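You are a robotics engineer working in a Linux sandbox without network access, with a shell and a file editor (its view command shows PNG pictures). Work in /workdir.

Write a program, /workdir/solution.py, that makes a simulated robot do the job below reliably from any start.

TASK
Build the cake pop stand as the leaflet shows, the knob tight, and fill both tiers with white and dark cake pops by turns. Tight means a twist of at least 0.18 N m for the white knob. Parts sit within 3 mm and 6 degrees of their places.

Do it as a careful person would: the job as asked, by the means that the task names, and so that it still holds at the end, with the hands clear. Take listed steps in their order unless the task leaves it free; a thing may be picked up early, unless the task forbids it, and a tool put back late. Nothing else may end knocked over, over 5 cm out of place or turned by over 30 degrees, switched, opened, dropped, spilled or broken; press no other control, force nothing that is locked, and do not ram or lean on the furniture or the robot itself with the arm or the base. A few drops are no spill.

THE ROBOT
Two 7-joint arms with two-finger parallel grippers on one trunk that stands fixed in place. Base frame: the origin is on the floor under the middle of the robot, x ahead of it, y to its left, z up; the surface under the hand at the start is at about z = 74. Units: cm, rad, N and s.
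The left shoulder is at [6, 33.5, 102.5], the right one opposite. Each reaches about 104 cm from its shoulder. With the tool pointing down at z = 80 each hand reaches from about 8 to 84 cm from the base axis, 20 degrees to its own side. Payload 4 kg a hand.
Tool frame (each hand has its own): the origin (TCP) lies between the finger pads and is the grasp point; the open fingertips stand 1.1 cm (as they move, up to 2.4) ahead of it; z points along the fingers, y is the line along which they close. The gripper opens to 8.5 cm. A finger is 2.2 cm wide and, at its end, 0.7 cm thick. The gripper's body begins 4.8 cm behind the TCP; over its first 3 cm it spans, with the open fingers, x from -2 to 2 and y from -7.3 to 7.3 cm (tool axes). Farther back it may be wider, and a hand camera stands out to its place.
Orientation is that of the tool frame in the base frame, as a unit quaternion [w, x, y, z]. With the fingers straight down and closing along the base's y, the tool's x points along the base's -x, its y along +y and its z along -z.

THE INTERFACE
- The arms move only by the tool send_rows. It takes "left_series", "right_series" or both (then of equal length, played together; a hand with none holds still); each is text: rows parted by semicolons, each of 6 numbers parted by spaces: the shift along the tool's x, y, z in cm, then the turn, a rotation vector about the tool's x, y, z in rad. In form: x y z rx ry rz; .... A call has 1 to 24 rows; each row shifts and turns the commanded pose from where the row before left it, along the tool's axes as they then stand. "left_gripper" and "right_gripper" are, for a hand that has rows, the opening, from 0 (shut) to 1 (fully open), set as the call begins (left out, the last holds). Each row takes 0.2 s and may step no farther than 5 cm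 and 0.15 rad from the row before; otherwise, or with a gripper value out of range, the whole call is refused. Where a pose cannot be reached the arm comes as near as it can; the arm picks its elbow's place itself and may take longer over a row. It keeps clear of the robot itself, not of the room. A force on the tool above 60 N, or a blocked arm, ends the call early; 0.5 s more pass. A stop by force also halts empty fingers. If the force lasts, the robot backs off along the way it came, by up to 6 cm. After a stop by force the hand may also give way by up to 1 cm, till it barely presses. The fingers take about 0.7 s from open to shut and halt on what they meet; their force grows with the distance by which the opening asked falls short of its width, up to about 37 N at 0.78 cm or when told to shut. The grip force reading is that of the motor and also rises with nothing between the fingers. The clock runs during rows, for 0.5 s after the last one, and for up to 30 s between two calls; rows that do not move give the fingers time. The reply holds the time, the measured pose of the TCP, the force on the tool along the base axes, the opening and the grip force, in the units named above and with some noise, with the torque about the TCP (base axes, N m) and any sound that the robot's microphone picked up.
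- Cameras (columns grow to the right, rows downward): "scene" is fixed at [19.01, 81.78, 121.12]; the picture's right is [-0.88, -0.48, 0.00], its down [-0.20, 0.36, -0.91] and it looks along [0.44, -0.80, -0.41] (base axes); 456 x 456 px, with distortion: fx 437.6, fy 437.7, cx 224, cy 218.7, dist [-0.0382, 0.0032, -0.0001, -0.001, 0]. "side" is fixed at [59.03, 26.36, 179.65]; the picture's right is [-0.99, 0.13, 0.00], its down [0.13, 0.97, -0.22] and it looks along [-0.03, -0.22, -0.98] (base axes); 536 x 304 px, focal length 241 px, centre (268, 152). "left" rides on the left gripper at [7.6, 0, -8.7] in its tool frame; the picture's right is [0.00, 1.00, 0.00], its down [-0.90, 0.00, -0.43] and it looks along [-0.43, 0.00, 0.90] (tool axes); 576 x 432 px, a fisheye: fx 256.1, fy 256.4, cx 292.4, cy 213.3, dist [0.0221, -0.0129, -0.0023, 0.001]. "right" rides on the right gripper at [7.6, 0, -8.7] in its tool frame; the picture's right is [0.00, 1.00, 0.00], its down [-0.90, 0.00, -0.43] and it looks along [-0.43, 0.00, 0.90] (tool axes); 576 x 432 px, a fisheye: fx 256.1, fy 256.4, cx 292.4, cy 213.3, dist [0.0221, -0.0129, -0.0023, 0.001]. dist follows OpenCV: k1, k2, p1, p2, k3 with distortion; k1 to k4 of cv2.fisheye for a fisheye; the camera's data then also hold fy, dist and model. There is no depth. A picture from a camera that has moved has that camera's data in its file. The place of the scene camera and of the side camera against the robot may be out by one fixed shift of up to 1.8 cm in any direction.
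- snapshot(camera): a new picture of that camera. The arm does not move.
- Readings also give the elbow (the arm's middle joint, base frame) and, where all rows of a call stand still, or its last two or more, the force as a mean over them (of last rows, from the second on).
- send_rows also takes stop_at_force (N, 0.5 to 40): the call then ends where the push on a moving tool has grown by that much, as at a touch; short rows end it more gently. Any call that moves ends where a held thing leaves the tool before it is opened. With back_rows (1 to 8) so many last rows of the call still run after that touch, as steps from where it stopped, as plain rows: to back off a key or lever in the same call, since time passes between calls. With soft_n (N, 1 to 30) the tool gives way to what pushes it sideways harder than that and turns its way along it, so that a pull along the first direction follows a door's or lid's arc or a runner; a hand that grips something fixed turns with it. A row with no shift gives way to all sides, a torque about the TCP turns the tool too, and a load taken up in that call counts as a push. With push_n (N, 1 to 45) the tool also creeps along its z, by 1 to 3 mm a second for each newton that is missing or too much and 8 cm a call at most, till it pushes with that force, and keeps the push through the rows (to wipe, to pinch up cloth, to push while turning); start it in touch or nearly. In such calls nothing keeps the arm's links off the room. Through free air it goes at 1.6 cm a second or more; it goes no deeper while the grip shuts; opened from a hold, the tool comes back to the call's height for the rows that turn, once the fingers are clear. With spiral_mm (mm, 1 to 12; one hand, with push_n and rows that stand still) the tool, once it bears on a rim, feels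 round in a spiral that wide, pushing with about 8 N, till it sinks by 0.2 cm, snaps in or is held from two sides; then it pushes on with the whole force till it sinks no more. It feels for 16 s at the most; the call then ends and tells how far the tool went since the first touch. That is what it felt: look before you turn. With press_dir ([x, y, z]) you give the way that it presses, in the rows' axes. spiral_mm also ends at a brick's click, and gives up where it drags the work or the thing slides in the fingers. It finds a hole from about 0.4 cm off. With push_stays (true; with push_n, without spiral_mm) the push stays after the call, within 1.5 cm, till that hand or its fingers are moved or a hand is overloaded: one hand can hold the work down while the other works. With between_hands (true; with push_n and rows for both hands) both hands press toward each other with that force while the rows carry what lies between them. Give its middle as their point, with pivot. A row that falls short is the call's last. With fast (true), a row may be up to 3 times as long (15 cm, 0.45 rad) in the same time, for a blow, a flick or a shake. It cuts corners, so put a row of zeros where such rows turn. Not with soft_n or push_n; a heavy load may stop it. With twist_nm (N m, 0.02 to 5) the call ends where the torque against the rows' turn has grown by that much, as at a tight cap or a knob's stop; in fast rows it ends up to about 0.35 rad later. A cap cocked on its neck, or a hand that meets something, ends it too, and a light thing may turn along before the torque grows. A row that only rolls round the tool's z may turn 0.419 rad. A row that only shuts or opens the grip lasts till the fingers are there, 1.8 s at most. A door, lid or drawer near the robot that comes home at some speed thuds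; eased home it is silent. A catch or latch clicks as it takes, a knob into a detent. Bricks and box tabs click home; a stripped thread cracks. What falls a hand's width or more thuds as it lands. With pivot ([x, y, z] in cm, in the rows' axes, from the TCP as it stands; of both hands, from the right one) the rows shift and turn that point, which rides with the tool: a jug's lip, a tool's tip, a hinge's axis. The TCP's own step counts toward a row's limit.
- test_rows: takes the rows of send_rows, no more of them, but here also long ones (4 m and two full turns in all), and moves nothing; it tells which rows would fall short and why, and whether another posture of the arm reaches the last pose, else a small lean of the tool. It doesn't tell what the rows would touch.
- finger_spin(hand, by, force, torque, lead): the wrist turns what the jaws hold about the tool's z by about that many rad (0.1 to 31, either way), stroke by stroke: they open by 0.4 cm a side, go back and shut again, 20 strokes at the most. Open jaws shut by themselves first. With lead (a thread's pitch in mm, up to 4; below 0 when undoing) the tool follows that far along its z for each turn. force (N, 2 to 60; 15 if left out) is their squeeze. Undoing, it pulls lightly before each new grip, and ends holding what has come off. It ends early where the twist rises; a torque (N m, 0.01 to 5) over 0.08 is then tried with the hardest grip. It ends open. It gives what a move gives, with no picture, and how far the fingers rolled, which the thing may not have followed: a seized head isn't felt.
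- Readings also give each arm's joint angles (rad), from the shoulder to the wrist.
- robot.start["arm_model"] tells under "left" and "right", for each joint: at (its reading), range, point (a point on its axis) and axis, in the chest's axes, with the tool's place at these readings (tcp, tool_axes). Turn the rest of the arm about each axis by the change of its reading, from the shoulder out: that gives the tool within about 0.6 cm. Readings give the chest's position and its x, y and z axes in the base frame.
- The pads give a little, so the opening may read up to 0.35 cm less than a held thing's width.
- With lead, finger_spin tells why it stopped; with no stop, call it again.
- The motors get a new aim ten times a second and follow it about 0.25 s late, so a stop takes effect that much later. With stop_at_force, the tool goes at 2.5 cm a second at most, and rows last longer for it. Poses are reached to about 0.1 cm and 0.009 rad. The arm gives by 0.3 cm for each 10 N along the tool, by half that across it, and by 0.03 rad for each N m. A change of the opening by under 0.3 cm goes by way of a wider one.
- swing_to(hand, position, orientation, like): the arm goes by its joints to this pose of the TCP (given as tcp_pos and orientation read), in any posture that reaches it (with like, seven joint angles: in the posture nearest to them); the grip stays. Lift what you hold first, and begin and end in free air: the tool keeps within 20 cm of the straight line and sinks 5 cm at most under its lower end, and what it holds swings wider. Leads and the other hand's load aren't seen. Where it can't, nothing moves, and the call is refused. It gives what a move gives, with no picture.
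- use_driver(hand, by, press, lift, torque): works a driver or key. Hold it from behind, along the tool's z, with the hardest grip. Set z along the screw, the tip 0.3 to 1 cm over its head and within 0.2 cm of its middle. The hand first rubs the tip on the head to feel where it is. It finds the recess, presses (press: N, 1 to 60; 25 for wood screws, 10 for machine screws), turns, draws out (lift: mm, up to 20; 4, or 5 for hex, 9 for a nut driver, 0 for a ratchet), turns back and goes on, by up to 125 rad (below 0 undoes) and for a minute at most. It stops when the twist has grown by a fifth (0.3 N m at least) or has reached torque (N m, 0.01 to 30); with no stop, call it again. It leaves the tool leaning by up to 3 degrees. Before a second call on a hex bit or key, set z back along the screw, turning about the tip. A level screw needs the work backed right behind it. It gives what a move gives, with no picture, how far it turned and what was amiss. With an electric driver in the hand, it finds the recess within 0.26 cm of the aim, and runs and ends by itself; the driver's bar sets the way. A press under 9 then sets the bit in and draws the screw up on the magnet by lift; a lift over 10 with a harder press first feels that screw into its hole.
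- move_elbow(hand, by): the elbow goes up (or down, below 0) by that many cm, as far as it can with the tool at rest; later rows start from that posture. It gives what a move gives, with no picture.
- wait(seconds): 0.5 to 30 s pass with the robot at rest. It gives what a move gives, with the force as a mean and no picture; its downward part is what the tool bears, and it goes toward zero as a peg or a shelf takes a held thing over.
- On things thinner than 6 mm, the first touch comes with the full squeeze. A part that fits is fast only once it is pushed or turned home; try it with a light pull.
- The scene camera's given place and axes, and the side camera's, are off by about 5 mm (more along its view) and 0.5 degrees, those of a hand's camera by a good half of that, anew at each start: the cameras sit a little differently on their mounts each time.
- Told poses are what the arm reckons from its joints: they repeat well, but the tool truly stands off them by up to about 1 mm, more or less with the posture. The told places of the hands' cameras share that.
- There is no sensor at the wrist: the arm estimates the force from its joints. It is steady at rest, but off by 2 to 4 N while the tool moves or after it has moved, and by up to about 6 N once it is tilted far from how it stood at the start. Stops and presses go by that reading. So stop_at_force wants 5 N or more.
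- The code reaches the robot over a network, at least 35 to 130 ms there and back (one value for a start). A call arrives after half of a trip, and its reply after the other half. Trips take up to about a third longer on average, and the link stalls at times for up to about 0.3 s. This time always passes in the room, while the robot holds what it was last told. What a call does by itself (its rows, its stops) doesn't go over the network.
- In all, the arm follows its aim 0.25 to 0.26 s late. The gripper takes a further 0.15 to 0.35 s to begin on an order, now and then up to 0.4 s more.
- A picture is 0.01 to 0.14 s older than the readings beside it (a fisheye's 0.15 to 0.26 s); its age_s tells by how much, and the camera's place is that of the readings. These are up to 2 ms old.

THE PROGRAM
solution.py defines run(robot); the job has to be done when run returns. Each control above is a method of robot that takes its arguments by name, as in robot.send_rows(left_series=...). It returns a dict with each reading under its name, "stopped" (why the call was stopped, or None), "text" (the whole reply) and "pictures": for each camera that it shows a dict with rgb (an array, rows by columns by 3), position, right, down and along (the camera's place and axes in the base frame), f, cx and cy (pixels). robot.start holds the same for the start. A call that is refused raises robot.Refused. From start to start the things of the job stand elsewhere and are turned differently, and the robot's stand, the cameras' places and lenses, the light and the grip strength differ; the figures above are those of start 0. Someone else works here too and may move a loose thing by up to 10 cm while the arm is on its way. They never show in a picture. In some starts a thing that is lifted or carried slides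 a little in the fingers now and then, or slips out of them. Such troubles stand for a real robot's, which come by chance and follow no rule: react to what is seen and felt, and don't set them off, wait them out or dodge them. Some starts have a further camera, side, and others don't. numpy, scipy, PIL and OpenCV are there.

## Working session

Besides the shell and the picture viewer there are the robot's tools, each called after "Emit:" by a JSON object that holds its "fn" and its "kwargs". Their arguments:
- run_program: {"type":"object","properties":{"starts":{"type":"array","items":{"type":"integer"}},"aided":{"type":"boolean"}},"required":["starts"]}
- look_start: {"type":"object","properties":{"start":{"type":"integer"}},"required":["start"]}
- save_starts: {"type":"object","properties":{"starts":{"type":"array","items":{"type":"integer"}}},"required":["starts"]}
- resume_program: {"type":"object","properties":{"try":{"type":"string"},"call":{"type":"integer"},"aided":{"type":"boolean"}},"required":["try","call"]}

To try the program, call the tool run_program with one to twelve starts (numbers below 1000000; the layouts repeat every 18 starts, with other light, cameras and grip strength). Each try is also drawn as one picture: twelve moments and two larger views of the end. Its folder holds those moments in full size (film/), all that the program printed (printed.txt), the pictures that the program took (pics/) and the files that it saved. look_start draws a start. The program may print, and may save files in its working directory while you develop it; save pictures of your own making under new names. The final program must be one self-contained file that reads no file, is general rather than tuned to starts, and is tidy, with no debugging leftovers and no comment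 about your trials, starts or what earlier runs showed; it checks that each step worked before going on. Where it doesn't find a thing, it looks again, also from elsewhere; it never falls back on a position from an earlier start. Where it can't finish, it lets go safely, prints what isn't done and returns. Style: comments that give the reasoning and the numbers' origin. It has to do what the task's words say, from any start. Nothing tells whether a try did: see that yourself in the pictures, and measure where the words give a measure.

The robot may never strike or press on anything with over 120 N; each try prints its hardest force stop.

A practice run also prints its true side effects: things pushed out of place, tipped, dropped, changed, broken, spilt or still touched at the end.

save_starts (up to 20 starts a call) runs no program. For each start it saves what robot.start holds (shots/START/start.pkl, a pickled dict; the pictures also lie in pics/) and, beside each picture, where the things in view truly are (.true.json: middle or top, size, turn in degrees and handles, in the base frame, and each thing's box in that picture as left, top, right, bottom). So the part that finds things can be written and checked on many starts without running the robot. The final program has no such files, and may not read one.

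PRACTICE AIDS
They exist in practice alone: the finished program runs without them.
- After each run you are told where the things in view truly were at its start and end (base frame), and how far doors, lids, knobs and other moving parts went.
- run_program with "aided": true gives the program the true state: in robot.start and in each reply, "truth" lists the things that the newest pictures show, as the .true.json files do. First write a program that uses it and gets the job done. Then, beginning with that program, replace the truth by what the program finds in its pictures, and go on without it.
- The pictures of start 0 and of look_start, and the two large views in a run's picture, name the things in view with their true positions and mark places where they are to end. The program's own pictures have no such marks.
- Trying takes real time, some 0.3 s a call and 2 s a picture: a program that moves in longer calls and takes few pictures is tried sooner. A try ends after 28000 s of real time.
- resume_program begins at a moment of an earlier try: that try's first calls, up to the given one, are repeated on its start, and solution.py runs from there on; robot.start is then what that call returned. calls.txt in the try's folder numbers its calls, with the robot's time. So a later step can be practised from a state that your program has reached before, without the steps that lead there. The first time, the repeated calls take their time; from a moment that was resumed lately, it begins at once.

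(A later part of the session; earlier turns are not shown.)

```bash
cd /workdir; ls; ls src; wc -l src/*; cat src/a_base.py src/b_gripper.py
```

```text
cmp.py
data.py
dev.py
kin0.py
lib0.py
mont.py
mot0.py
pics
prof.py
runs
shots
solution.py
src
start0
summ.py
survey_script.py
t_cal.py
t_cal2.py
t_feat.py
t_find.py
t_find2.py
t_leaf.py
t_plan.py
t_pops.py
t_stat.py
top.py
v
a_base.py
b_gripper.py
c_view.py
d_things.py
dev_rec.py
e_find.py
   65 src/a_base.py
   51 src/b_gripper.py
  226 src/c_view.py
  196 src/d_things.py
   38 src/dev_rec.py
  265 src/e_find.py
  841 total
import itertools

import cv2
import numpy as np
from scipy import ndimage
from scipy.optimize import least_squares
from scipy.spatial.transform import Rotation

UP = np.array([0.0, 0.0, 1.0])
DOWN = np.diag([-1.0, 1.0, -1.0])       # tool axes with the fingers straight down
TAU = 2 * np.pi


def unit(v):
    v = np.asarray(v, float)
    return v / (np.linalg.norm(v, axis=-1, keepdims=True) + 1e-12)


def norm(v):
    return np.linalg.norm(v, axis=-1)


def turn(vector):
    return Rotation.from_rotvec(vector).as_matrix()


def turn_vector(matrix):
    return Rotation.from_matrix(matrix).as_rotvec()


def wrap(angle, period=TAU):
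    return (angle + period / 2) % period - period / 2


def heading(angle):
    angle = np.asarray(angle, float)
    return np.stack([np.cos(angle), np.sin(angle), np.zeros_like(angle)], -1)


def bearing(v):
    v = np.asarray(v, float)
    return np.arctan2(v[..., 1], v[..., 0])


def angle_between(a, b):
    return np.arccos(np.clip(np.sum(unit(a) * unit(b), -1), -1, 1))


def shortest_turn(a, b):
    """The smallest rotation that takes direction a to direction b."""
    return turn(unit(np.cross(a, b)) * angle_between(a, b))


def across(axis):
    """Two unit vectors square to the axis and to each other."""
    first = unit(np.cross(axis, [0.0, 1.0, 0.0] if abs(axis[1]) < 0.9 else [1.0, 0.0, 0.0]))
    return first, np.cross(axis, first)


def at_height(p, z):
    return np.array([p[0], p[1], z], float)


def ramp(value, zero, one):
    return np.clip((value - zero) / (one - zero), 0, 1)


# ------------------------------------------------------------------ the gripper

OPEN = 8.5
PAD_HALF_WIDTH = 1.1
PAD_THICKNESS = 0.75
CAMERA_PLACE = np.array([7.6, 0.0, -8.7])
CAMERA_TILT = 0.4443            # the camera looks along (-0.43, 0, 0.90) of the tool
CAMERA_AXES = turn([0, -CAMERA_TILT, 0]) @ turn([0, 0, np.pi / 2])


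def fingertip(opening):
    """How far the fingertips stand ahead of the TCP: they swing forward as they shut."""
    return float(np.interp(opening, [1.5, 3.0, 4.5, 6.5, OPEN], [2.4, 2.35, 2.14, 1.7, 1.06]))


def finger_boxes(opening):
    """Corners (low, high) in tool axes of boxes round the pads, their backs and the links."""
    half, tip = opening / 2, fingertip(opening)
    one = np.array([
        [[-PAD_HALF_WIDTH, half, tip - 3.75], [PAD_HALF_WIDTH, half + PAD_THICKNESS, tip]],
        [[-0.9, half + PAD_THICKNESS, tip - 3.75], [0.9, half + 1.25, tip - 0.6]],
        [[-1.5, half, tip - 5.2], [1.5, half + 1.8, tip - 3.7]],
        [[-1.5, half, tip - 5.2], [1.5, half + 3.3, tip - 4.1]],
        [[-1.9, min(half, 2.5), -9.5], [1.9, max(6.8, half + 3.2), tip - 5.0]]])
    other = np.sort(one * [1, -1, 1], axis=1)
    palm = [[[-2.0, -4.0, -10.0], [2.0, 4.0, -4.8]]]
    return np.concatenate([one, other, palm])


# What lies behind the palm: the base, its cable box, the camera, the camera's holder
# and the wrist, whose centre is 31 cm behind the TCP.
BODY_BOXES = np.array([
    [[-3.9, -3.9, -14.0], [3.9, 3.9, -7.0]],
    [[-5.3, -2.0, -12.4], [-3.0, 2.0, -8.2]],
    [[4.0, -1.5, -12.5], [10.2, 1.5, -8.2]],
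    [[3.7, -4.7, -16.5], [8.0, 4.7, -14.0]],
    [[-4.5, -4.5, -36.0], [4.5, 4.5, -14.0]]])


def box_corners(box):
    return np.array(list(itertools.product(*box.T)))


def box_edges(box, spacing):
    """Points along the twelve edges of a box."""
    corners = box_corners(box)
    return np.concatenate([
        np.linspace(a, b, int(norm(b - a) / spacing) + 2)
        for a, b in itertools.combinations(corners, 2) if np.count_nonzero(a != b) == 1])
```

```bash
cd /workdir; cat src/c_view.py
```

```text
# ------------------------------------------------------------------ pictures

LIGHT, WARM, YELLOW = range(3)


class View:
    """A hand camera's picture, in channels that don't depend on exposure or colour cast.

    LIGHT is 1 on the table.  WARM, log(red / blue), ignores shade: 0 on the table and on
    white parts, 0.2 on white chocolate, 0.65 on wood.  YELLOW is high on brass alone.
    """

    def __init__(self, picture, side, tcp, opening, mount):
        self.side, self.tcp, self.opening = side, np.array(tcp, float), opening
        told = np.array([picture['right'], picture['down'], picture['along']], float).T
        self.tool = turn(turn_vector(told @ CAMERA_AXES.T))
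        self.focal = np.array([picture['f'], picture.get('fy', picture['f'])])
        self.centre = np.array([picture['cx'], picture['cy']])
        self.dist = np.array(picture['dist'], float)
        rgb = cv2.GaussianBlur(np.asarray(picture['rgb'], np.float32), (0, 0), 0.7)
        self.size, self.ball_maps = rgb.shape[:2], None
        self.set_mount(mount)
        rgb = (rgb + 2) / (self.table_colour(rgb) + 2)
        red, green, blue = np.moveaxis(np.log(cv2.GaussianBlur(rgb, (0, 0), 0.6)), -1, 0)
        self.channels = [np.float32(c) for c in (rgb.mean(-1), red - blue, 2 * green - red - blue)]

    def set_mount(self, mount):
        """mount: the camera's shift and turn, in tool axes, from its nominal place."""
        self.position = self.tcp + self.tool @ (CAMERA_PLACE + mount[:3])
        self.axes = self.tool @ turn(mount[3:]) @ CAMERA_AXES
        # The lens's image circle ends about 1.1 rad off its axis.
        self.inside = np.zeros(self.size, np.uint8)
        cv2.circle(self.inside, tuple(int(c) for c in self.centre), int(1.07 * self.focal[0]), 1, -1)
        self.inside[:2] = self.inside[-2:] = 0
        self.free = self.inside.copy()
        for box in finger_boxes(self.opening):
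            self.hide(self.from_tool(box_edges(box, 1.0)))

    def table_colour(self, rgb):
        """The table is the least warm of the bright surfaces."""
        pixels = rgb[self.free > 0][::7]
        pixels = pixels[pixels.sum(1) >= np.percentile(pixels.sum(1), 65)]
        warmth = np.log((pixels[:, 0] + 2) / (pixels[:, 2] + 2))
        return np.median(pixels[warmth < np.percentile(warmth, 25) + 0.06], axis=0)

    def hide(self, points):
        """Takes the hull of these points, and 3 px round it, out of the usable picture."""
        hull = cv2.convexHull(np.int32(self.project(points).round()))
        cv2.fillConvexPoly(self.free, hull, 0)
        cv2.polylines(self.free, [hull], True, 0, 6)

    def from_tool(self, points):
        return self.tcp + points @ self.tool.T

    def project(self, points):
        q = (points - self.position) @ self.axes
        off = np.hypot(q[..., 0], q[..., 1]) + 1e-9
        angle = np.minimum(np.arctan2(off, q[..., 2]), 1.4)
        a2, k = angle * angle, self.dist
        scale = angle * (1 + a2 * (k[0] + a2 * (k[1] + a2 * (k[2] + a2 * k[3])))) / off
        return q[..., :2] * scale[..., None] * self.focal + self.centre

    def lookup(self, image, pixels, how=cv2.INTER_LINEAR):
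        # cv2.remap takes maps of under 32767 rows and columns.
        flat = np.float32(pixels).reshape(-1, 2)
        padded = np.pad(flat, ((0, -len(flat) % 256 or 256), (0, 0))).reshape(-1, 256, 2)
        values = cv2.remap(image, padded, None, how, borderMode=cv2.BORDER_REPLICATE)
        return values.ravel()[:len(flat)].reshape(pixels.shape[:-1])

    def read(self, channel, points):
        """The channel where these points of the room appear; NaN where they can't be seen."""
        pixels = self.project(points)
        seen = self.lookup(self.free, pixels, cv2.INTER_NEAREST)
        return np.where(seen, self.lookup(self.channels[channel], pixels), np.nan)

    def sees(self, points):
        return self.lookup(self.free, self.project(points), cv2.INTER_NEAREST) > 0


class Edge:
    """Points of an outline, with the way along it and the way out of the thing.

    sign tells whether the channel is higher inside (1), lower (-1) or either (0).
    """

    def __init__(self, points, along, outward, channel, sign):
        self.points, self.along, self.outward = np.broadcast_arrays(points, along, outward)
        self.channel, self.sign = channel, sign
        self.shown = np.ones(len(self.points), bool)

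    def facing(self, view):
        """Where the wall under this edge faces the camera."""
        return np.sum(self.outward * (view.position - self.points), -1) > 0

    def only(self, shown):
        self.shown = self.shown & shown
        return self


def circle(centre, axis, radius, count, channel, sign):
    first, second = across(axis)
    angle = (np.arange(count)[:, None] + 0.5) * TAU / count
    outward = np.cos(angle) * first + np.sin(angle) * second
    return Edge(centre + radius * outward, np.cross(axis, outward), outward, channel, sign)


def line(a, b, outward, count, channel, sign):
    return Edge(np.linspace(a, b, count), unit(b - a), outward, channel, sign)


def ball_outline(centre, radius, view, count, channel, sign):
    sight = centre - view.position
    share = (radius / norm(sight)) ** 2
    return circle(centre - share * sight, unit(sight), radius * np.sqrt(1 - share), count, channel, sign)


def flanks(a, b, radius, view, count, channel, sign):
    """The two straight outlines of a cylinder from a to b."""
    axis = unit(b - a)
    toward = view.position - a
    toward = toward - axis * (toward @ axis)
    share = min(radius / norm(toward), 0.99)
    sideways = np.cross(axis, unit(toward)) * np.sqrt(1 - share ** 2)
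    outwards = [unit(toward) * share + sign_ * sideways for sign_ in (1, -1)]
    return [line(a + radius * out, b + radius * out, out, count, channel, sign) for out in outwards]


def find_steps(view, edge, reach, mask):
    """Looks across an edge, reach pixels to each side, for the nearest strong step.

    Returns the pixels found, the normals there, which points are in view and how clear
    each step is, from 0 to 1.
    """
    pixels = view.project(edge.points)
    along = unit(view.project(edge.points + 0.01 * edge.along) - pixels)
    normal = along[:, ::-1] * [1, -1]
    outward = view.project(edge.points + 0.01 * edge.outward) - pixels
    normal *= np.where(np.sum(normal * outward, -1) < 0, -1, 1)[:, None]
    offsets = np.arange(-reach - 1.5, reach + 1.6, 0.5)
    track = pixels[:, None] + offsets[:, None] * normal[:, None]
    profile = sum(view.lookup(view.channels[edge.channel], track + s * along[:, None]) for s in (-1, 0, 1)) / 3
    slope = (profile[:, :-4] - profile[:, 4:]) / 2
    slope = slope * edge.sign if edge.sign else np.abs(slope)
    offsets = offsets[2:-2]
    before, here, after = slope[:, :-2], slope[:, 1:-1], slope[:, 2:]
    merit = np.where((here >= before) & (here > after), here, 0) * np.exp(-0.5 * (offsets[1:-1] / reach) ** 2)
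    rows, best = np.arange(len(pixels)), merit.argmax(1)
    before, here, after = before[rows, best], here[rows, best], after[rows, best]
    shift = offsets[1:-1][best] + 0.25 * (before - after) / np.minimum(before - 2 * here + after, -1e-6)
    seen = edge.shown & view.lookup(mask, track[:, [2, -3]], cv2.INTER_NEAREST).all(1)
    # Grain makes slopes of up to about 0.008 a pixel.
    clarity = seen * (merit[rows, best] > 0) * ramp(here, 0.006, 0.025)
    return pixels + shift[:, None] * normal, normal, seen, clarity


class Fit:
    """Moves a thing's outline onto the steps in the pictures.

    outline(values, view) gives the thing's edges; spread tells how far each value may be
    off its start.  Afterwards: values, seen (points in view) and support (the share of
    them that lie within 1.2 px of a step).
    """

    def __init__(self, views, outline, start, spread, reaches=(6, 4, 2.5, 2), on_gripper=False):
        start, spread = np.array(start, float), np.array(spread, float)
        # One more value: blur and shade push all steps in or out by the same fraction of a pixel.
        state, width = np.zeros(len(start) + 1), np.append(spread, 0.5)

        def pixels(values):
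            return np.concatenate([view.project(np.concatenate([e.points for e in outline(values, view)]))
                                   for view in views])

        for reach in reaches:
            values = start + state[:-1] * spread
            steps = [find_steps(view, edge, reach, view.inside if on_gripper else view.free)
                     for view in views for edge in outline(values, view)]
            target, normal, seen, clarity = (np.concatenate(part) for part in zip(*steps))
            now = pixels(values)
            gap = np.sum((target - now) * normal, -1)
            slopes = [np.sum((pixels(values + nudge) - now) * normal, -1) / 1e-3 for nudge in np.diag(spread * 1e-3)]
            jacobian = np.stack(slopes + [np.full(len(gap), width[-1])], -1)
            gap += jacobian[:, :-1] @ state[:-1]
            for scale in np.geomspace(reach / 2, max(reach / 4, 0.5), 8):
                weight = clarity / (1 + ((gap - jacobian @ state) / scale) ** 2) ** 2
                weighted = jacobian.T * weight
                state = np.linalg.solve(weighted @ jacobian + np.eye(len(state)), weighted @ gap)
        self.values = start + state[:-1] * spread
        self.error = np.sqrt(np.diag(np.linalg.inv(weighted @ jacobian + np.eye(len(state)))))[:-1] * spread
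        self.swell = state[-1] * width[-1]
        self.misses = np.where(clarity, gap - jacobian @ state, np.nan)[seen]
        self.seen = int(seen.sum())
        self.support = np.sum(clarity * (abs(gap - jacobian @ state) < 1.2)) / max(self.seen, 1)


def pad_outline(view, opening):
    """The pads' outline against the table.

    Their edges are rounded, so it lies 0.13 to 0.19 cm inside the corners of a sharp box.
    """
    inner, tip, side = 0.985 * opening / 2, fingertip(opening) - 0.185, 0.966
    outer = inner + 0.83
    lines = [([-side, inner, tip - 3.3], [-side, inner, tip - 0.5], [0, -1, 0], 14),
             ([-0.6, inner, tip], [0.6, inner, tip], [0, -1, 0], 8),
             ([side, inner + 0.2, tip], [side, outer - 0.15, tip], [0, 0, 1], 6),
             ([side, outer, tip - 0.15], [side, outer, tip - 0.6], [0, 1, 0], 4)]
    return [line(view.from_tool(mirror * a), view.from_tool(mirror * b), view.tool @ (mirror * out), count, LIGHT, -1)
            for mirror in np.array([[1, 1, 1], [1, -1, 1]]) for a, b, out, count in lines]


def fit_mount(views):
    """Where a hand's camera truly sits, from the pads in pictures taken with the nominal mount."""
    def outline(mount, view):
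        # To a camera that is off, the pads seem off the other way.
        back = view.tool @ turn(-mount[3:]) @ view.tool.T
        nominal = view.from_tool(CAMERA_PLACE)
        edges = pad_outline(view, round(2 * view.opening) / 2)
        for edge in edges:
            edge.points = nominal + (edge.points - nominal - view.tool @ mount[:3]) @ back.T
        return edges

    # A shift of 1 cm moves the pads by 20 px, too far for one fit: it begins from several sides.
    starts = [np.array([x, y, 0, 0, 0, 0]) for x in (-0.6, 0, 0.6) for y in (-0.4, 0.4)]
    fits = [Fit(views, outline, start, [0.5] * 3 + [0.005] * 3, (12, 8, 4, 2.5, 2), True) for start in starts]
    return max(fits, key=lambda fit: fit.support)
```

```bash
cd /workdir; cat src/d_things.py
```

```text
# ------------------------------------------------------------------ the things of the job
# All sizes are in cm, measured from pictures and by touch.

TABLE = 74.0
TRAY_HALF = np.array([10.0, 11.5])
TRAY_FLOOR, TRAY_RIM = TABLE + 0.4, TABLE + 1.1
BLOCK_HALF = np.array([9.0, 12.2])
BLOCK_TOP = TABLE + 3.6
BLOCK_HOLES = np.array([[x, y] for x, ys in ((-7, (-7, 0, 7)), (0, (-10.5, -3.5, 3.5, 10.5)), (7, (-7, 0, 7)))
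                        for y in ys])
FOOT_RADIUS, FOOT_TOP, FOOT_HOLE_RING = 9.5, TABLE + 2.8, 7.7
ROD_RADIUS, ROD_TOP = 0.4, TABLE + 13.5
TIER_RADIUS, TIER_HOLE_RING, HUB_HEIGHT = 5.2, 3.9, 2.0
HOLE_DEPTH, BLOCK_HOLE_DEPTH = 2.0, 3.05
BALL_RADIUS, STICK_RADIUS, STICK_LENGTH = 1.55, 0.2, 9.45      # length from the ball's centre
CUP_RADIUS, CUP_TOP = 4.4, TABLE + 12
COLOURS = ('white', 'dark')

# The parts in the leaflet's order, each with its radius where it is gripped and its height.
PARTS = {'column': (1.5, 4.0), 'tier': (1.4, 4.4), 'collar': (1.1, 1.2), 'knob': (1.45, 3.0)}
# The height of each part's underside in the finished stand.
SEATS = dict(zip(PARTS, FOOT_TOP + np.cumsum([0] + [height for _, height in PARTS.values()])))
TIER_TOP = SEATS['collar'] - HUB_HEIGHT


class Thing:
    """A part or a cake pop.

    origin is the middle of a part's top, or of a pop's ball.  axis runs from there through
    the thing, and points down once it is in place.  spoke points at one of the tier's holes.
    """

    def __init__(self, kind, origin, axis=-UP, spoke=None):
        self.kind, self.is_pop = kind, kind in COLOURS
        self.radius, self.length = (BALL_RADIUS, STICK_LENGTH) if self.is_pop else PARTS[kind]
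        self.origin, self.axis = np.array(origin, float), unit(axis)
        self.spoke = across(self.axis)[0] if spoke is None else unit(spoke - self.axis * (spoke @ self.axis))

    def at(self, distance):
        return self.origin + np.multiply.outer(distance, self.axis)

    @property
    def end(self):
        return self.at(self.length)

    @property
    def upright(self):
        return self.axis[2] < -0.985

    def moved(self, rotation, shift):
        return Thing(self.kind, rotation @ self.origin + shift, rotation @ self.axis, rotation @ self.spoke)

    def nudged(self, values):
        """Shifted by values[:3] and turned about its origin by values[3:]."""
        rotation = turn(values[3:])
        return Thing(self.kind, self.origin + values[:3], rotation @ self.axis, rotation @ self.spoke)

    def holes(self):
        """The tier's four holes."""
        side = np.cross(self.axis, self.spoke)
        return self.at(HUB_HEIGHT) + TIER_HOLE_RING * np.array([self.spoke, side, -self.spoke, -side])

    def outline(self, view):
        if self.is_pop:
            return self.ball_edges(view) + self.stick_edges(view)
        if self.kind == 'tier':
            return self.tier_edges(view)
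        # Of the two ends, the camera sees the face of the one that is turned to it.
        top_shows = (view.position - self.origin) @ self.axis < 0
        end_shows = (view.position - self.end) @ self.axis > 0
        channel = YELLOW if self.kind == 'collar' else LIGHT
        # The knob's top is chamfered and has no bore.
        top = circle(self.origin, self.axis, self.radius - 0.25 * (self.kind == 'knob'), 24, channel, 1)
        end = circle(self.end, self.axis, self.radius, 24, channel, 1)
        bores = [circle(self.origin, self.axis, 0.48, 12, LIGHT, -1).only(top_shows and self.kind != 'knob'),
                 circle(self.end, self.axis, 0.48, 12, LIGHT, -1).only(end_shows)]
        sides = flanks(self.at(0.3), self.at(self.length - 0.3), self.radius, view, 2 * int(self.length + 1), channel,
                       1 if self.kind == 'collar' else 0)
        steep = abs(unit(self.origin - view.position) @ self.axis) > 0.95
        if self.kind == 'collar':
            top.only(top.facing(view) != top_shows)
            end.only(end.facing(view) != end_shows)
        else:
            # White things fade into their own shade where they touch the table.
            top.only(top_shows | (top.facing(view) & (top.outward[:, 2] > 0.3)))
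            end.only(end_shows | (end.facing(view) & (end.outward[:, 2] > 0.3)))
        return [top, end, *bores, *(side.only(not steep) for side in sides)]

    def tier_edges(self, view):
        face = self.at(HUB_HEIGHT)
        edges = wood_rim(lambda *cue: circle(face, self.axis, TIER_RADIUS, 48, *cue), view)
        edges += [hole_edge(hole, -self.axis) for hole in self.holes()]
        return edges + [circle(self.origin, self.axis, 0.48, 12, LIGHT, -1)]

    def ball_edges(self, view):
        cue = (WARM, 0) if self.kind == 'white' else (LIGHT, -1)
        return [ball_outline(self.origin, BALL_RADIUS, view, 48, *cue)]

    def stick_edges(self, view):
        edges = flanks(self.at(2.2), self.at(STICK_LENGTH - 0.4), STICK_RADIUS, view, 14, LIGHT, 1)
        for edge in edges:
            edge.only(~over_balls(edge.points, self.origin, view))
        return edges


def over_balls(points, centres, view):
    """Which points show within the outline of one of these balls, whose swirl would mislead."""
    sights = np.reshape(centres, (-1, 3)) - view.position
    return np.any(unit(points - view.position) @ unit(sights).T > np.cos(1.2 * BALL_RADIUS / norm(sights)), -1)


def wood_rim(make, view):
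    """The top edge of a wooden thing: against the table, or against its own darker wall."""
    far, near = make(WARM, 1), make(LIGHT, 1)
    return [far.only(~far.facing(view)), near.only(near.facing(view))]


def hole_edge(hole, up=UP):
    # A hole is countersunk; its dark part shows 0.33 cm in radius, just under the surface.
    return circle(hole - 0.07 * up, up, 0.33, 12, LIGHT, -1)


class Slab:
    """Something flat on the table: its middle (x, y) and its turn about the vertical."""

    def __init__(self, x, y, yaw):
        self.values = np.array([x, y, yaw], float)
        self.middle, self.yaw = np.array([x, y, 0.0]), yaw
        self.axes = turn(UP * yaw)

    def point(self, xy, z):
        return self.middle + np.asarray(xy, float) @ self.axes[:, :2].T + z * UP

    def local(self, points):
        return ((points - self.middle) @ self.axes)[..., :2]

    def sides(self, half, z, channel, sign):
        edges = []
        for out in np.array([[1, 0], [0, 1], [-1, 0], [0, -1]]):
            along = out[::-1] * (half - 1.5)
            edges.append(line(self.point(out * half - along, z), self.point(out * half + along, z),
                              self.axes[:, :2] @ out, 16, channel, sign))
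        return edges


class Foot(Slab):
    def holes(self):
        return self.point(FOOT_HOLE_RING * heading(np.pi / 2 + np.arange(6) * TAU / 6)[:, :2], FOOT_TOP)

    def outline(self, view):
        rim = wood_rim(lambda *cue: circle(self.point([0, 0], FOOT_TOP), UP, FOOT_RADIUS, 48, *cue), view)
        return rim + [hole_edge(hole) for hole in self.holes()]


class Block(Slab):
    def holes(self):
        return self.point(BLOCK_HOLES, BLOCK_TOP)

    def outline(self, view):
        rim = [edge for i in range(4) for edge in wood_rim(lambda *cue: self.sides(BLOCK_HALF, BLOCK_TOP, *cue)[i], view)]
        return rim + [hole_edge(hole) for hole in self.holes()]


class Tray(Slab):
    def outline(self, view):
        return [edge.only(~edge.facing(view)) for edge in self.sides(TRAY_HALF, TRAY_RIM, LIGHT, -1)]


class Leaflet(Slab):
    """An A3 card that leans back by 30 degrees; the middle is that of its lower edge."""
    HALF_WIDTH, HEIGHT, LEAN = 21.0, 30.5, np.pi / 6

    def __init__(self, x, y, yaw):
        super().__init__(x, y, yaw)
        self.card = self.axes @ turn([0, self.LEAN, 0])     # x: into the card, y: left, z: up the card

    def printed(self, left, up):
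        return self.middle + TABLE * UP + self.card @ [0, left, up]

    def outline(self, view):
        # The view from above is a brown disc; the stand beside it ends in a flatter arc.
        disc = circle(self.printed(-10.1, 5.1), self.card[:, 0], 3.4, 24, WARM, 1)
        arc = circle(self.printed(10.0, 5.6), self.card[:, 0], 3.9, 36, WARM, 1)
        return [disc, arc.only(arc.outward @ self.card[:, 2] < -0.7)]


def fit_slab(slab, views, spread=(0.5, 0.5, 0.04), reaches=(6, 4, 2.5, 2)):
    fit = Fit(views, lambda values, view: type(slab)(*values).outline(view), slab.values, spread, reaches)
    return type(slab)(*fit.values), fit


def fit_thing(thing, views, spread, reaches=(6, 4, 2.5, 2)):
    fit = Fit(views, lambda values, view: thing.nudged(values).outline(view), np.zeros(6), spread, reaches)
    return thing.nudged(fit.values), fit
```

```bash
cd /workdir; cat src/e_find.py; cat src/dev_rec.py dev.py data.py
```

```text
# ------------------------------------------------------------------ finding things

CELL = 0.25
GRID = np.stack(np.meshgrid(np.arange(28, 100, CELL), np.arange(-52, 66, CELL), [0.0], indexing='ij'), -1)[:, :, 0]


def trust(view, points):
    """Near and steep views count most."""
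    sight = view.position - points
    distance = norm(sight)
    return ramp(sight[..., 2] / distance, 0.4, 0.9) * np.minimum(25 / distance, 1.2) ** 2


def fuse(views, points, score):
    """The mean over the views of score(view, points), which is NaN where a view can't tell."""
    total, weights = 0.0, 0.15      # a lone poor view is not believed
    for view in views:
        value = score(view, points)
        weight = trust(view, points) * np.isfinite(value)
        total, weights = total + weight * np.nan_to_num(value), weights + weight
    return total / weights


def woodiness(view, points):
    return ramp(view.read(WARM, points), 0.2, 0.45)


def best_patch(plan, depth_inside, band, yaws=(0.0,)):
    """Where a shape best fits the plan: high within `band` of its border, low just outside.

    depth_inside(x, y) tells how far inside the shape a point lies.  Returns score, x, y, yaw.
    """
    x, y = np.mgrid[-18:18 + CELL:CELL, -18:18 + CELL:CELL]
    found = []
    for yaw in yaws:
        depth = depth_inside(x * np.cos(yaw) + y * np.sin(yaw), y * np.cos(yaw) - x * np.sin(yaw))
        inside, outside = (depth > 0.1) & (depth < band), (depth < -0.2) & (depth > -0.3 - min(band, 1))
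        score = cv2.filter2D(np.float32(plan), -1, np.float32(inside / inside.sum() - outside / outside.sum()))
        cell = np.unravel_index(score.argmax(), score.shape)
        found.append((score[cell], *GRID[cell][:2], yaw))
    return max(found)


def best_rectangle(plan, half, band):
    return best_patch(plan, lambda x, y: np.minimum(half[0] - abs(x), half[1] - abs(y)), band,
                      np.radians(np.arange(-90, 90, 3)))


def best_disc(plan, radius):
    return best_patch(plan, lambda x, y: radius - np.hypot(x, y), radius)[:3]


def hole_pattern_yaw(views, centre, ring, count):
    """The bearing of one of `count` dark holes that are spread evenly round a centre."""
    yaws = np.radians(np.arange(0, 360 / count, 1.0))
    spokes = heading(yaws[:, None] + np.arange(count) * TAU / count)

    def darkness(view, points):
        round_it = (view.read(LIGHT, points - 0.7 * spokes) + view.read(LIGHT, points + 0.7 * spokes)) / 2
        return 1 - view.read(LIGHT, points) / round_it

    return yaws[fuse(views, centre + ring * spokes, darkness).sum(1).argmax()]


def near_views(views, point, count=5):
    """The views that show a point best."""
    merits = [trust(view, point) * view.sees(point + 1.5 * heading(np.arange(6) * TAU / 6)).mean() for view in views]
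    return [views[i] for i in np.argsort(merits)[::-1][:count] if merits[i] > 0.03]


def find_wood(views):
    """The foot, the drying block, the loose tier and the leaflet; None for what isn't seen."""
    plan = fuse(views, GRID + (FOOT_TOP + 0.4) * UP, woodiness)
    foot = block = tier = leaflet = None
    score, x, y = best_disc(plan, FOOT_RADIUS)
    if score > 0.5:
        centre = np.array([x, y, FOOT_TOP])
        near = near_views(views, centre)
        yaw = wrap(hole_pattern_yaw(near, centre, FOOT_HOLE_RING, 6) - np.pi / 2, TAU / 6)
        foot, _ = fit_slab(Foot(x, y, yaw), near)
        plan[norm(GRID - foot.middle) < FOOT_RADIUS + 1] = 0
    score, *place = best_rectangle(plan, BLOCK_HALF, 9)
    if score > 0.4:
        block, _ = fit_slab(Block(*place), near_views(views, np.array([*place[:2], BLOCK_TOP])))
        plan[np.all(abs(block.local(GRID)) < BLOCK_HALF + 1, -1)] = 0
    score, x, y = best_disc(plan, TIER_RADIUS)
    if score > 0.55:
        tier = Thing('tier', [x, y, TABLE + 0.2 + PARTS['tier'][1]])
        near = near_views(views, tier.origin)
        tier.spoke = heading(hole_pattern_yaw(near, tier.at(HUB_HEIGHT), TIER_HOLE_RING, 4))
        tier, _ = fit_thing(tier, near, [0.5, 0.5, 0.3, 1e-4, 1e-4, 0.05])
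        plan[norm(GRID - at_height(tier.origin, 0)) < TIER_RADIUS + 1] = 0
    # The two brown pictures of the leaflet's lowest row are 20 cm apart, and at this
    # height they lie 1.9 cm behind its lower edge.
    score, x, y, yaw = best_patch(plan, lambda x, y: 2.8 - np.hypot(1.4 * x, abs(y) - 10), 3,
                                  np.radians(np.arange(-24, 25, 3)))
    if score > 0.35:
        leaflet = Leaflet(x - 1.9 * np.cos(yaw), y - 1.9 * np.sin(yaw), yaw)
        leaflet, _ = fit_slab(leaflet, near_views(views, leaflet.printed(0, 5)), (0.7, 0.7, 0.05), (9, 6, 4, 2.5))
    return foot, block, tier, leaflet


def find_tray(views):
    """The tray, by its dark rim; the wooden things have dark edges too, and are left out."""
    points = GRID + (TRAY_RIM - 0.3) * UP
    wood = ndimage.binary_dilation(fuse(views, points, woodiness) > 0.3, iterations=5)
    plan = fuse(views, points, lambda view, points: 1 - view.read(LIGHT, points))
    ridge = np.clip(ndimage.white_tophat(plan, 7), 0, 0.15) / 0.15
    score, *place = best_rectangle(ridge * ~wood, TRAY_HALF, 0.6)
    if score > 0.15:
        return fit_slab(Tray(*place), near_views(views, np.array([*place[:2], TRAY_FLOOR])), reaches=(4, 2.5, 2))[0]


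def find_cup(views):
    """The cup is the one blue thing."""
    plan = fuse(views, GRID + (CUP_TOP - 2) * UP, lambda view, points: ramp(view.read(WARM, points), -0.08, -0.16))
    score, x, y = best_disc(plan, CUP_RADIUS)
    if score > 0.15:
        return np.array([x, y, TABLE])


def peaks(score, least, count, gap=2.0):
    """The places of the highest local maxima in a plan."""
    tops = np.argwhere((score == ndimage.maximum_filter(score, int(2 * gap / CELL))) & (score > least))
    return [GRID[tuple(cell)] for cell in sorted(tops, key=lambda cell: -score[tuple(cell)])[:count]]


def bright_disc(view, points, radius):
    """How well a plan shows a white disc that is brighter than its surroundings on every side."""
    light = view.read(LIGHT, points)
    steps = []
    for way in heading(np.arange(12) * TAU / 12)[:, :2] / CELL:
        inner, outer = (np.roll(light, np.int32(np.round(-way * r)), (0, 1)) for r in (radius - 0.5, radius + 0.5))
        steps.append(np.clip(np.log(inner / outer) / 0.15, -1, 1))
    colour = ndimage.gaussian_filter(view.read(WARM, points), 2, truncate=2)
    return np.mean(steps, 0) * ramp(abs(colour), 0.13, 0.07)


BALL_SIZES = np.geomspace(7, 36, 10)        # radii in pixels


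def ball_maps(view):
    """For white and for dark, and for each of BALL_SIZES: how much each pixel looks like a ball's middle."""
    light, warm, yellow = view.channels
    cream = ramp(warm, 0.04, 0.10) * ramp(warm, 0.42, 0.28) * ramp(light, 0.35, 0.5)
    # A dark ball is taken together with its white swirl.
    brown = ramp(light, 0.58, 0.42) * ramp(warm, 0.1, 0.2) * ramp(yellow, 0.09, 0.03)
    brown = cv2.morphologyEx(np.float32(brown), cv2.MORPH_CLOSE, cv2.getStructuringElement(cv2.MORPH_ELLIPSE, (7, 7)))
    maps = np.zeros((2, len(BALL_SIZES)) + view.size, np.float32)
    for i, size in enumerate(BALL_SIZES):
        reach = int(1.5 * size)
        distance = np.hypot(*np.mgrid[-reach:reach + 1, -reach:reach + 1]) / size
        inside, ring = distance < 0.95, (distance > 1.15) & (distance < 1.5)
        kernel = np.float32(inside / inside.sum() - ring / ring.sum())
        shows = cv2.filter2D(np.float32(view.free), -1, np.float32(inside / inside.sum())) > 0.85
        for j, plane in enumerate((cream * (1 - brown), brown)):
            maps[j, i] = np.where(shows, cv2.filter2D(np.float32(plane * view.free), -1, kernel), np.nan)
    return maps


def ball_votes(view, points):
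    """Both colours' scores for a ball at each point; NaN out of view."""
    if view.ball_maps is None:
        view.ball_maps = np.float16(ball_maps(view))
    column, row = np.int32(view.project(points).round()).T
    size = view.focal[0] * BALL_RADIUS / norm(points - view.position)
    level = np.int32(np.interp(size, BALL_SIZES, np.arange(len(BALL_SIZES))).round())
    return np.float32(view.ball_maps[:, level, row.clip(0, view.size[0] - 1), column.clip(0, view.size[1] - 1)])


def find_balls(views, room, count):
    """Up to `count` balls of each colour, as (colour, centre, score); room(points) is the free space round points.

    A ball has to show at the same place in the room, and in the right size, from two
    sides.  Once it is found, the pixels it covers no longer vote, so that rays through two
    different balls can't make up a third.
    """
    layers = []
    for z in np.arange(TABLE + BALL_RADIUS, TIER_TOP + STICK_LENGTH, 0.7):
        points = GRID[::2, ::2].reshape(-1, 3) + z * UP
        liked = sum(np.nan_to_num(ball_votes(view, points)).max(0) > 0.25 for view in views)
        layers.append(points[liked >= 2])
    points = np.concatenate(layers)
    points = points[room(points) > BALL_RADIUS - 0.7]
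    votes = np.array([ball_votes(view, points) for view in views])
    weights = np.array([trust(view, points) + 0.05 for view in views]) * np.isfinite(votes[:, 0])
    votes, wanted, balls = np.nan_to_num(votes), np.array([count, count]), []
    while wanted.any() and len(points):
        score = np.sum(votes * weights[:, None], 0) / (weights.sum(0) + 0.5)
        score *= (np.sum((votes > 0.25) & (weights[:, None] > 0), 0) >= 2) & (wanted[:, None] > 0)
        colour, best = np.unravel_index(score.argmax(), score.shape)
        if score[colour, best] < 0.17:
            break
        centre = points[best]
        balls.append((COLOURS[colour], centre, score[colour, best]))
        wanted[colour] -= 1
        weights[:, norm(points - centre) < 2.3] = 0
        for i, view in enumerate(views):
            sight = centre - view.position
            weights[i, angle_between(points - view.position, sight) < 1.2 * BALL_RADIUS / norm(sight)] = 0
    return balls


def directions(count):
    """Unit vectors spread evenly over the sphere."""
    z = np.linspace(-1, 1, count)
    return heading(np.arange(count) * np.pi * (3 - np.sqrt(5))) * np.sqrt(1 - z * z)[:, None] + z[:, None] * UP


def stick_scores(views, centre, axes, balls):
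    """For each axis, how well a thin white line runs that way from a ball."""
    points = centre + np.linspace(2.1, STICK_LENGTH - 0.3, 12)[:, None] * axes[:, None]

    def ridge(view, points):
        aside = 0.5 * unit(np.cross(axes[:, None], points - view.position))
        light, warm = ([view.read(channel, points + side * aside) for side in (0, 1, -1)] for channel in (LIGHT, WARM))
        brighter = np.log(light[0] / np.maximum(*light[1:]))
        whiter = np.minimum(*warm[1:]) - warm[0]
        value = np.clip(np.maximum(brighter / 0.08, whiter / 0.15), -0.3, 1)
        return np.where(over_balls(points, balls, view), np.nan, value)

    return fuse(views, points, ridge).mean(1)


def find_stick(views, centre, balls, room):
    """The axis of the stick on a ball, and its score."""
    axes = directions(6000)
    # A loose stick ends above the table and outside the wood.  It points up only where it
    # leans on the foot or the block, and then by 40 degrees at most.
    free = room(centre + np.linspace(2, STICK_LENGTH, 6)[:, None] * axes[:, None]).min(1) > -0.3
    axes = axes[free & (axes[:, 2] < 0.65)]
    scores = stick_scores(views, centre, axes, balls)
    return axes[scores.argmax()], scores.max()


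def fit_ball(colour, centre, views, spread=0.4, reaches=(6, 4, 2.5, 2)):
    return Fit(views, lambda origin, view: Thing(colour, origin).ball_edges(view), centre, np.ones(3) * spread, reaches)


def find_pops(views, room, holes):
    """The cake pops, five of each colour at most.  holes: where one may stand, as (mouth, depth)."""
    balls = []
    for colour, centre, score in find_balls(views, room, 7):
        fit = fit_ball(colour, centre, near_views(views, centre))
        # Patches of print or shade can pass for a ball's colour, but have no round outline.
        if fit.support > 0.4:
            balls.append((score * fit.support, colour, fit.values))
    balls.sort(key=lambda ball: -ball[0])
    balls = [ball[1:]+ball[:1] for colour in COLOURS for ball in [b for b in balls if b[1] == colour][:5]]
    centres = np.array([centre for _, centre, _ in balls])
    pops = []
    for colour, centre, s0 in balls:
        tips = [mouth - depth * UP for mouth, depth in holes]
        tips = [tip for tip in tips if norm(centre - tip - STICK_LENGTH * UP) < 0.9]
        if tips:
            pops.append(Thing(colour, centre, tips[0] - centre)); pops[-1].dbg=(s0,1,1)
            continue
        near = near_views(views, centre)
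        axis, score = find_stick(near, centre, centres, room)
        pop, f2 = fit_thing(Thing(colour, centre, axis), near, [0.1] * 3 + [0.04] * 3, (2.5, 2))
        pop.dbg = (s0, score, f2.support)
        pops.append(pop)
    return pops


class Recorder:
    """Development only: logs every call and reply (without the pixels)."""
    def __init__(self, robot):
        self._robot = robot
        self.start = robot.start
        self.Refused = robot.Refused
        self.log = [('start', {}, self._slim(robot.start))]

    @staticmethod
    def _slim(r):
        out = dict(r)
        out['pictures'] = {c: {k: v for k, v in p.items() if k != 'rgb'} for c, p in r['pictures'].items()}
        return out

    def __getattr__(self, name):
        def call(**kw):
            try:
                r = getattr(self._robot, name)(**kw)
            except self.Refused as e:
                self.log.append((name, kw, str(e)))
                raise
            self.log.append((name, kw, self._slim(r)))
            return r
        return call


_run = run


def run(robot):
    import pickle
    rec = Recorder(robot)
    try:
        _run(rec)
    finally:
        pickle.dump(rec.log, open('log.pkl', 'wb'))
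import sys,glob,warnings,time; sys.path.insert(0,'/workdir')
from data import *
for f in sorted(glob.glob('/workdir/src/[a-y]_*.py')): exec(compile(open(f).read(),f,'exec'))
np.set_printoptions(precision=2,suppress=True,linewidth=200)
def views_of(run,mounts=None,told=False):
    out=[]; T={}
    for sd,p,r,t in shots(run):
        v=View(p,sd,r[sd+'_tcp_pos'],r[sd+'_grip_width'],np.zeros(6) if mounts is None else mounts[sd]); v.rgb=p['rgb']; v.pic=p; v.truth=t
        if told: v.tcp=np.array(p['position'])-v.tool@CAMERA_PLACE; v.set_mount(np.zeros(6) if mounts is None else mounts[sd])
        out.append(v)
        for x in t or []: T[(x['name'],tuple(np.round(np.array(x['centre'])/2)))]=x
    return out,list(T.values())
def named(T,n): return [t for t in T if n in t['name']]
def draw(v,edges,sc=3,box=None,gamma=0.7):
    im=cv2.resize((255*(v.rgb/255.)**gamma).astype(np.uint8),None,fx=sc,fy=sc,interpolation=cv2.INTER_CUBIC)
    for e in edges:
        for u in v.project(e.points if hasattr(e,'points') else np.asarray(e).reshape(-1,3)): cv2.circle(im,tuple(int(round(((x+.5)*sc-.5)*4)) for x in u),4,(0,255,0),-1,cv2.LINE_AA,2)
    if box is not None: l,t,r,b=[int(x*sc) for x in box]; im=np.pad(im,((600,600),(600,600),(0,0)))[t+600:b+600,l+600:r+600]
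    return im
def save(ims,cols,name='v/f.png'):
    h=max(i.shape[0] for i in ims); w=max(i.shape[1] for i in ims); W=np.zeros((h*((len(ims)+cols-1)//cols),w*cols,3),np.uint8)
    for k,i in enumerate(ims): W[k//cols*h:k//cols*h+i.shape[0],k%cols*w:k%cols*w+i.shape[1]]=i
    Image.fromarray(W).save(name)
import pickle,glob,numpy as np,json
from PIL import Image
def load(run):
    """log with rgb restored: list of (name,kw,reply)"""
    log=pickle.load(open(f'runs/{run}/log.pkl','rb'))
    fs=sorted(f for f in glob.glob(f'runs/{run}/pics/*.png') if not f.split('/')[-1].startswith('000_'))
    i=0
    for n,k,r in log:
        if n=='start':
            for c,p in r['pictures'].items():
                g=f'runs/{run}/pics/000_{c}.png'
                try: p['rgb']=np.array(Image.open(g).convert('RGB'))
                except Exception: pass
        elif n=='snapshot' and not isinstance(r,str):
            for c,p in r['pictures'].items():
                assert fs[i].endswith(c+'.png'); p['rgb']=np.array(Image.open(fs[i]).convert('RGB')); p['file']=fs[i]; i+=1
    return log
def shots(run):
    """(side, picture, last readings, truth)"""
    out=[]; last=None
    for n,k,r in load(run):
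        if isinstance(r,str): continue
        if 'left_tcp_pos' in r: last=r
        if n=='snapshot': out.append((k['camera'],r['pictures'][k['camera']],last,r.get('truth')))
    return out
SURVEYS=['010_start0','010_start3']+['011_start%d'%s for s in (37,38,40,41,42,43,44,45)]
```

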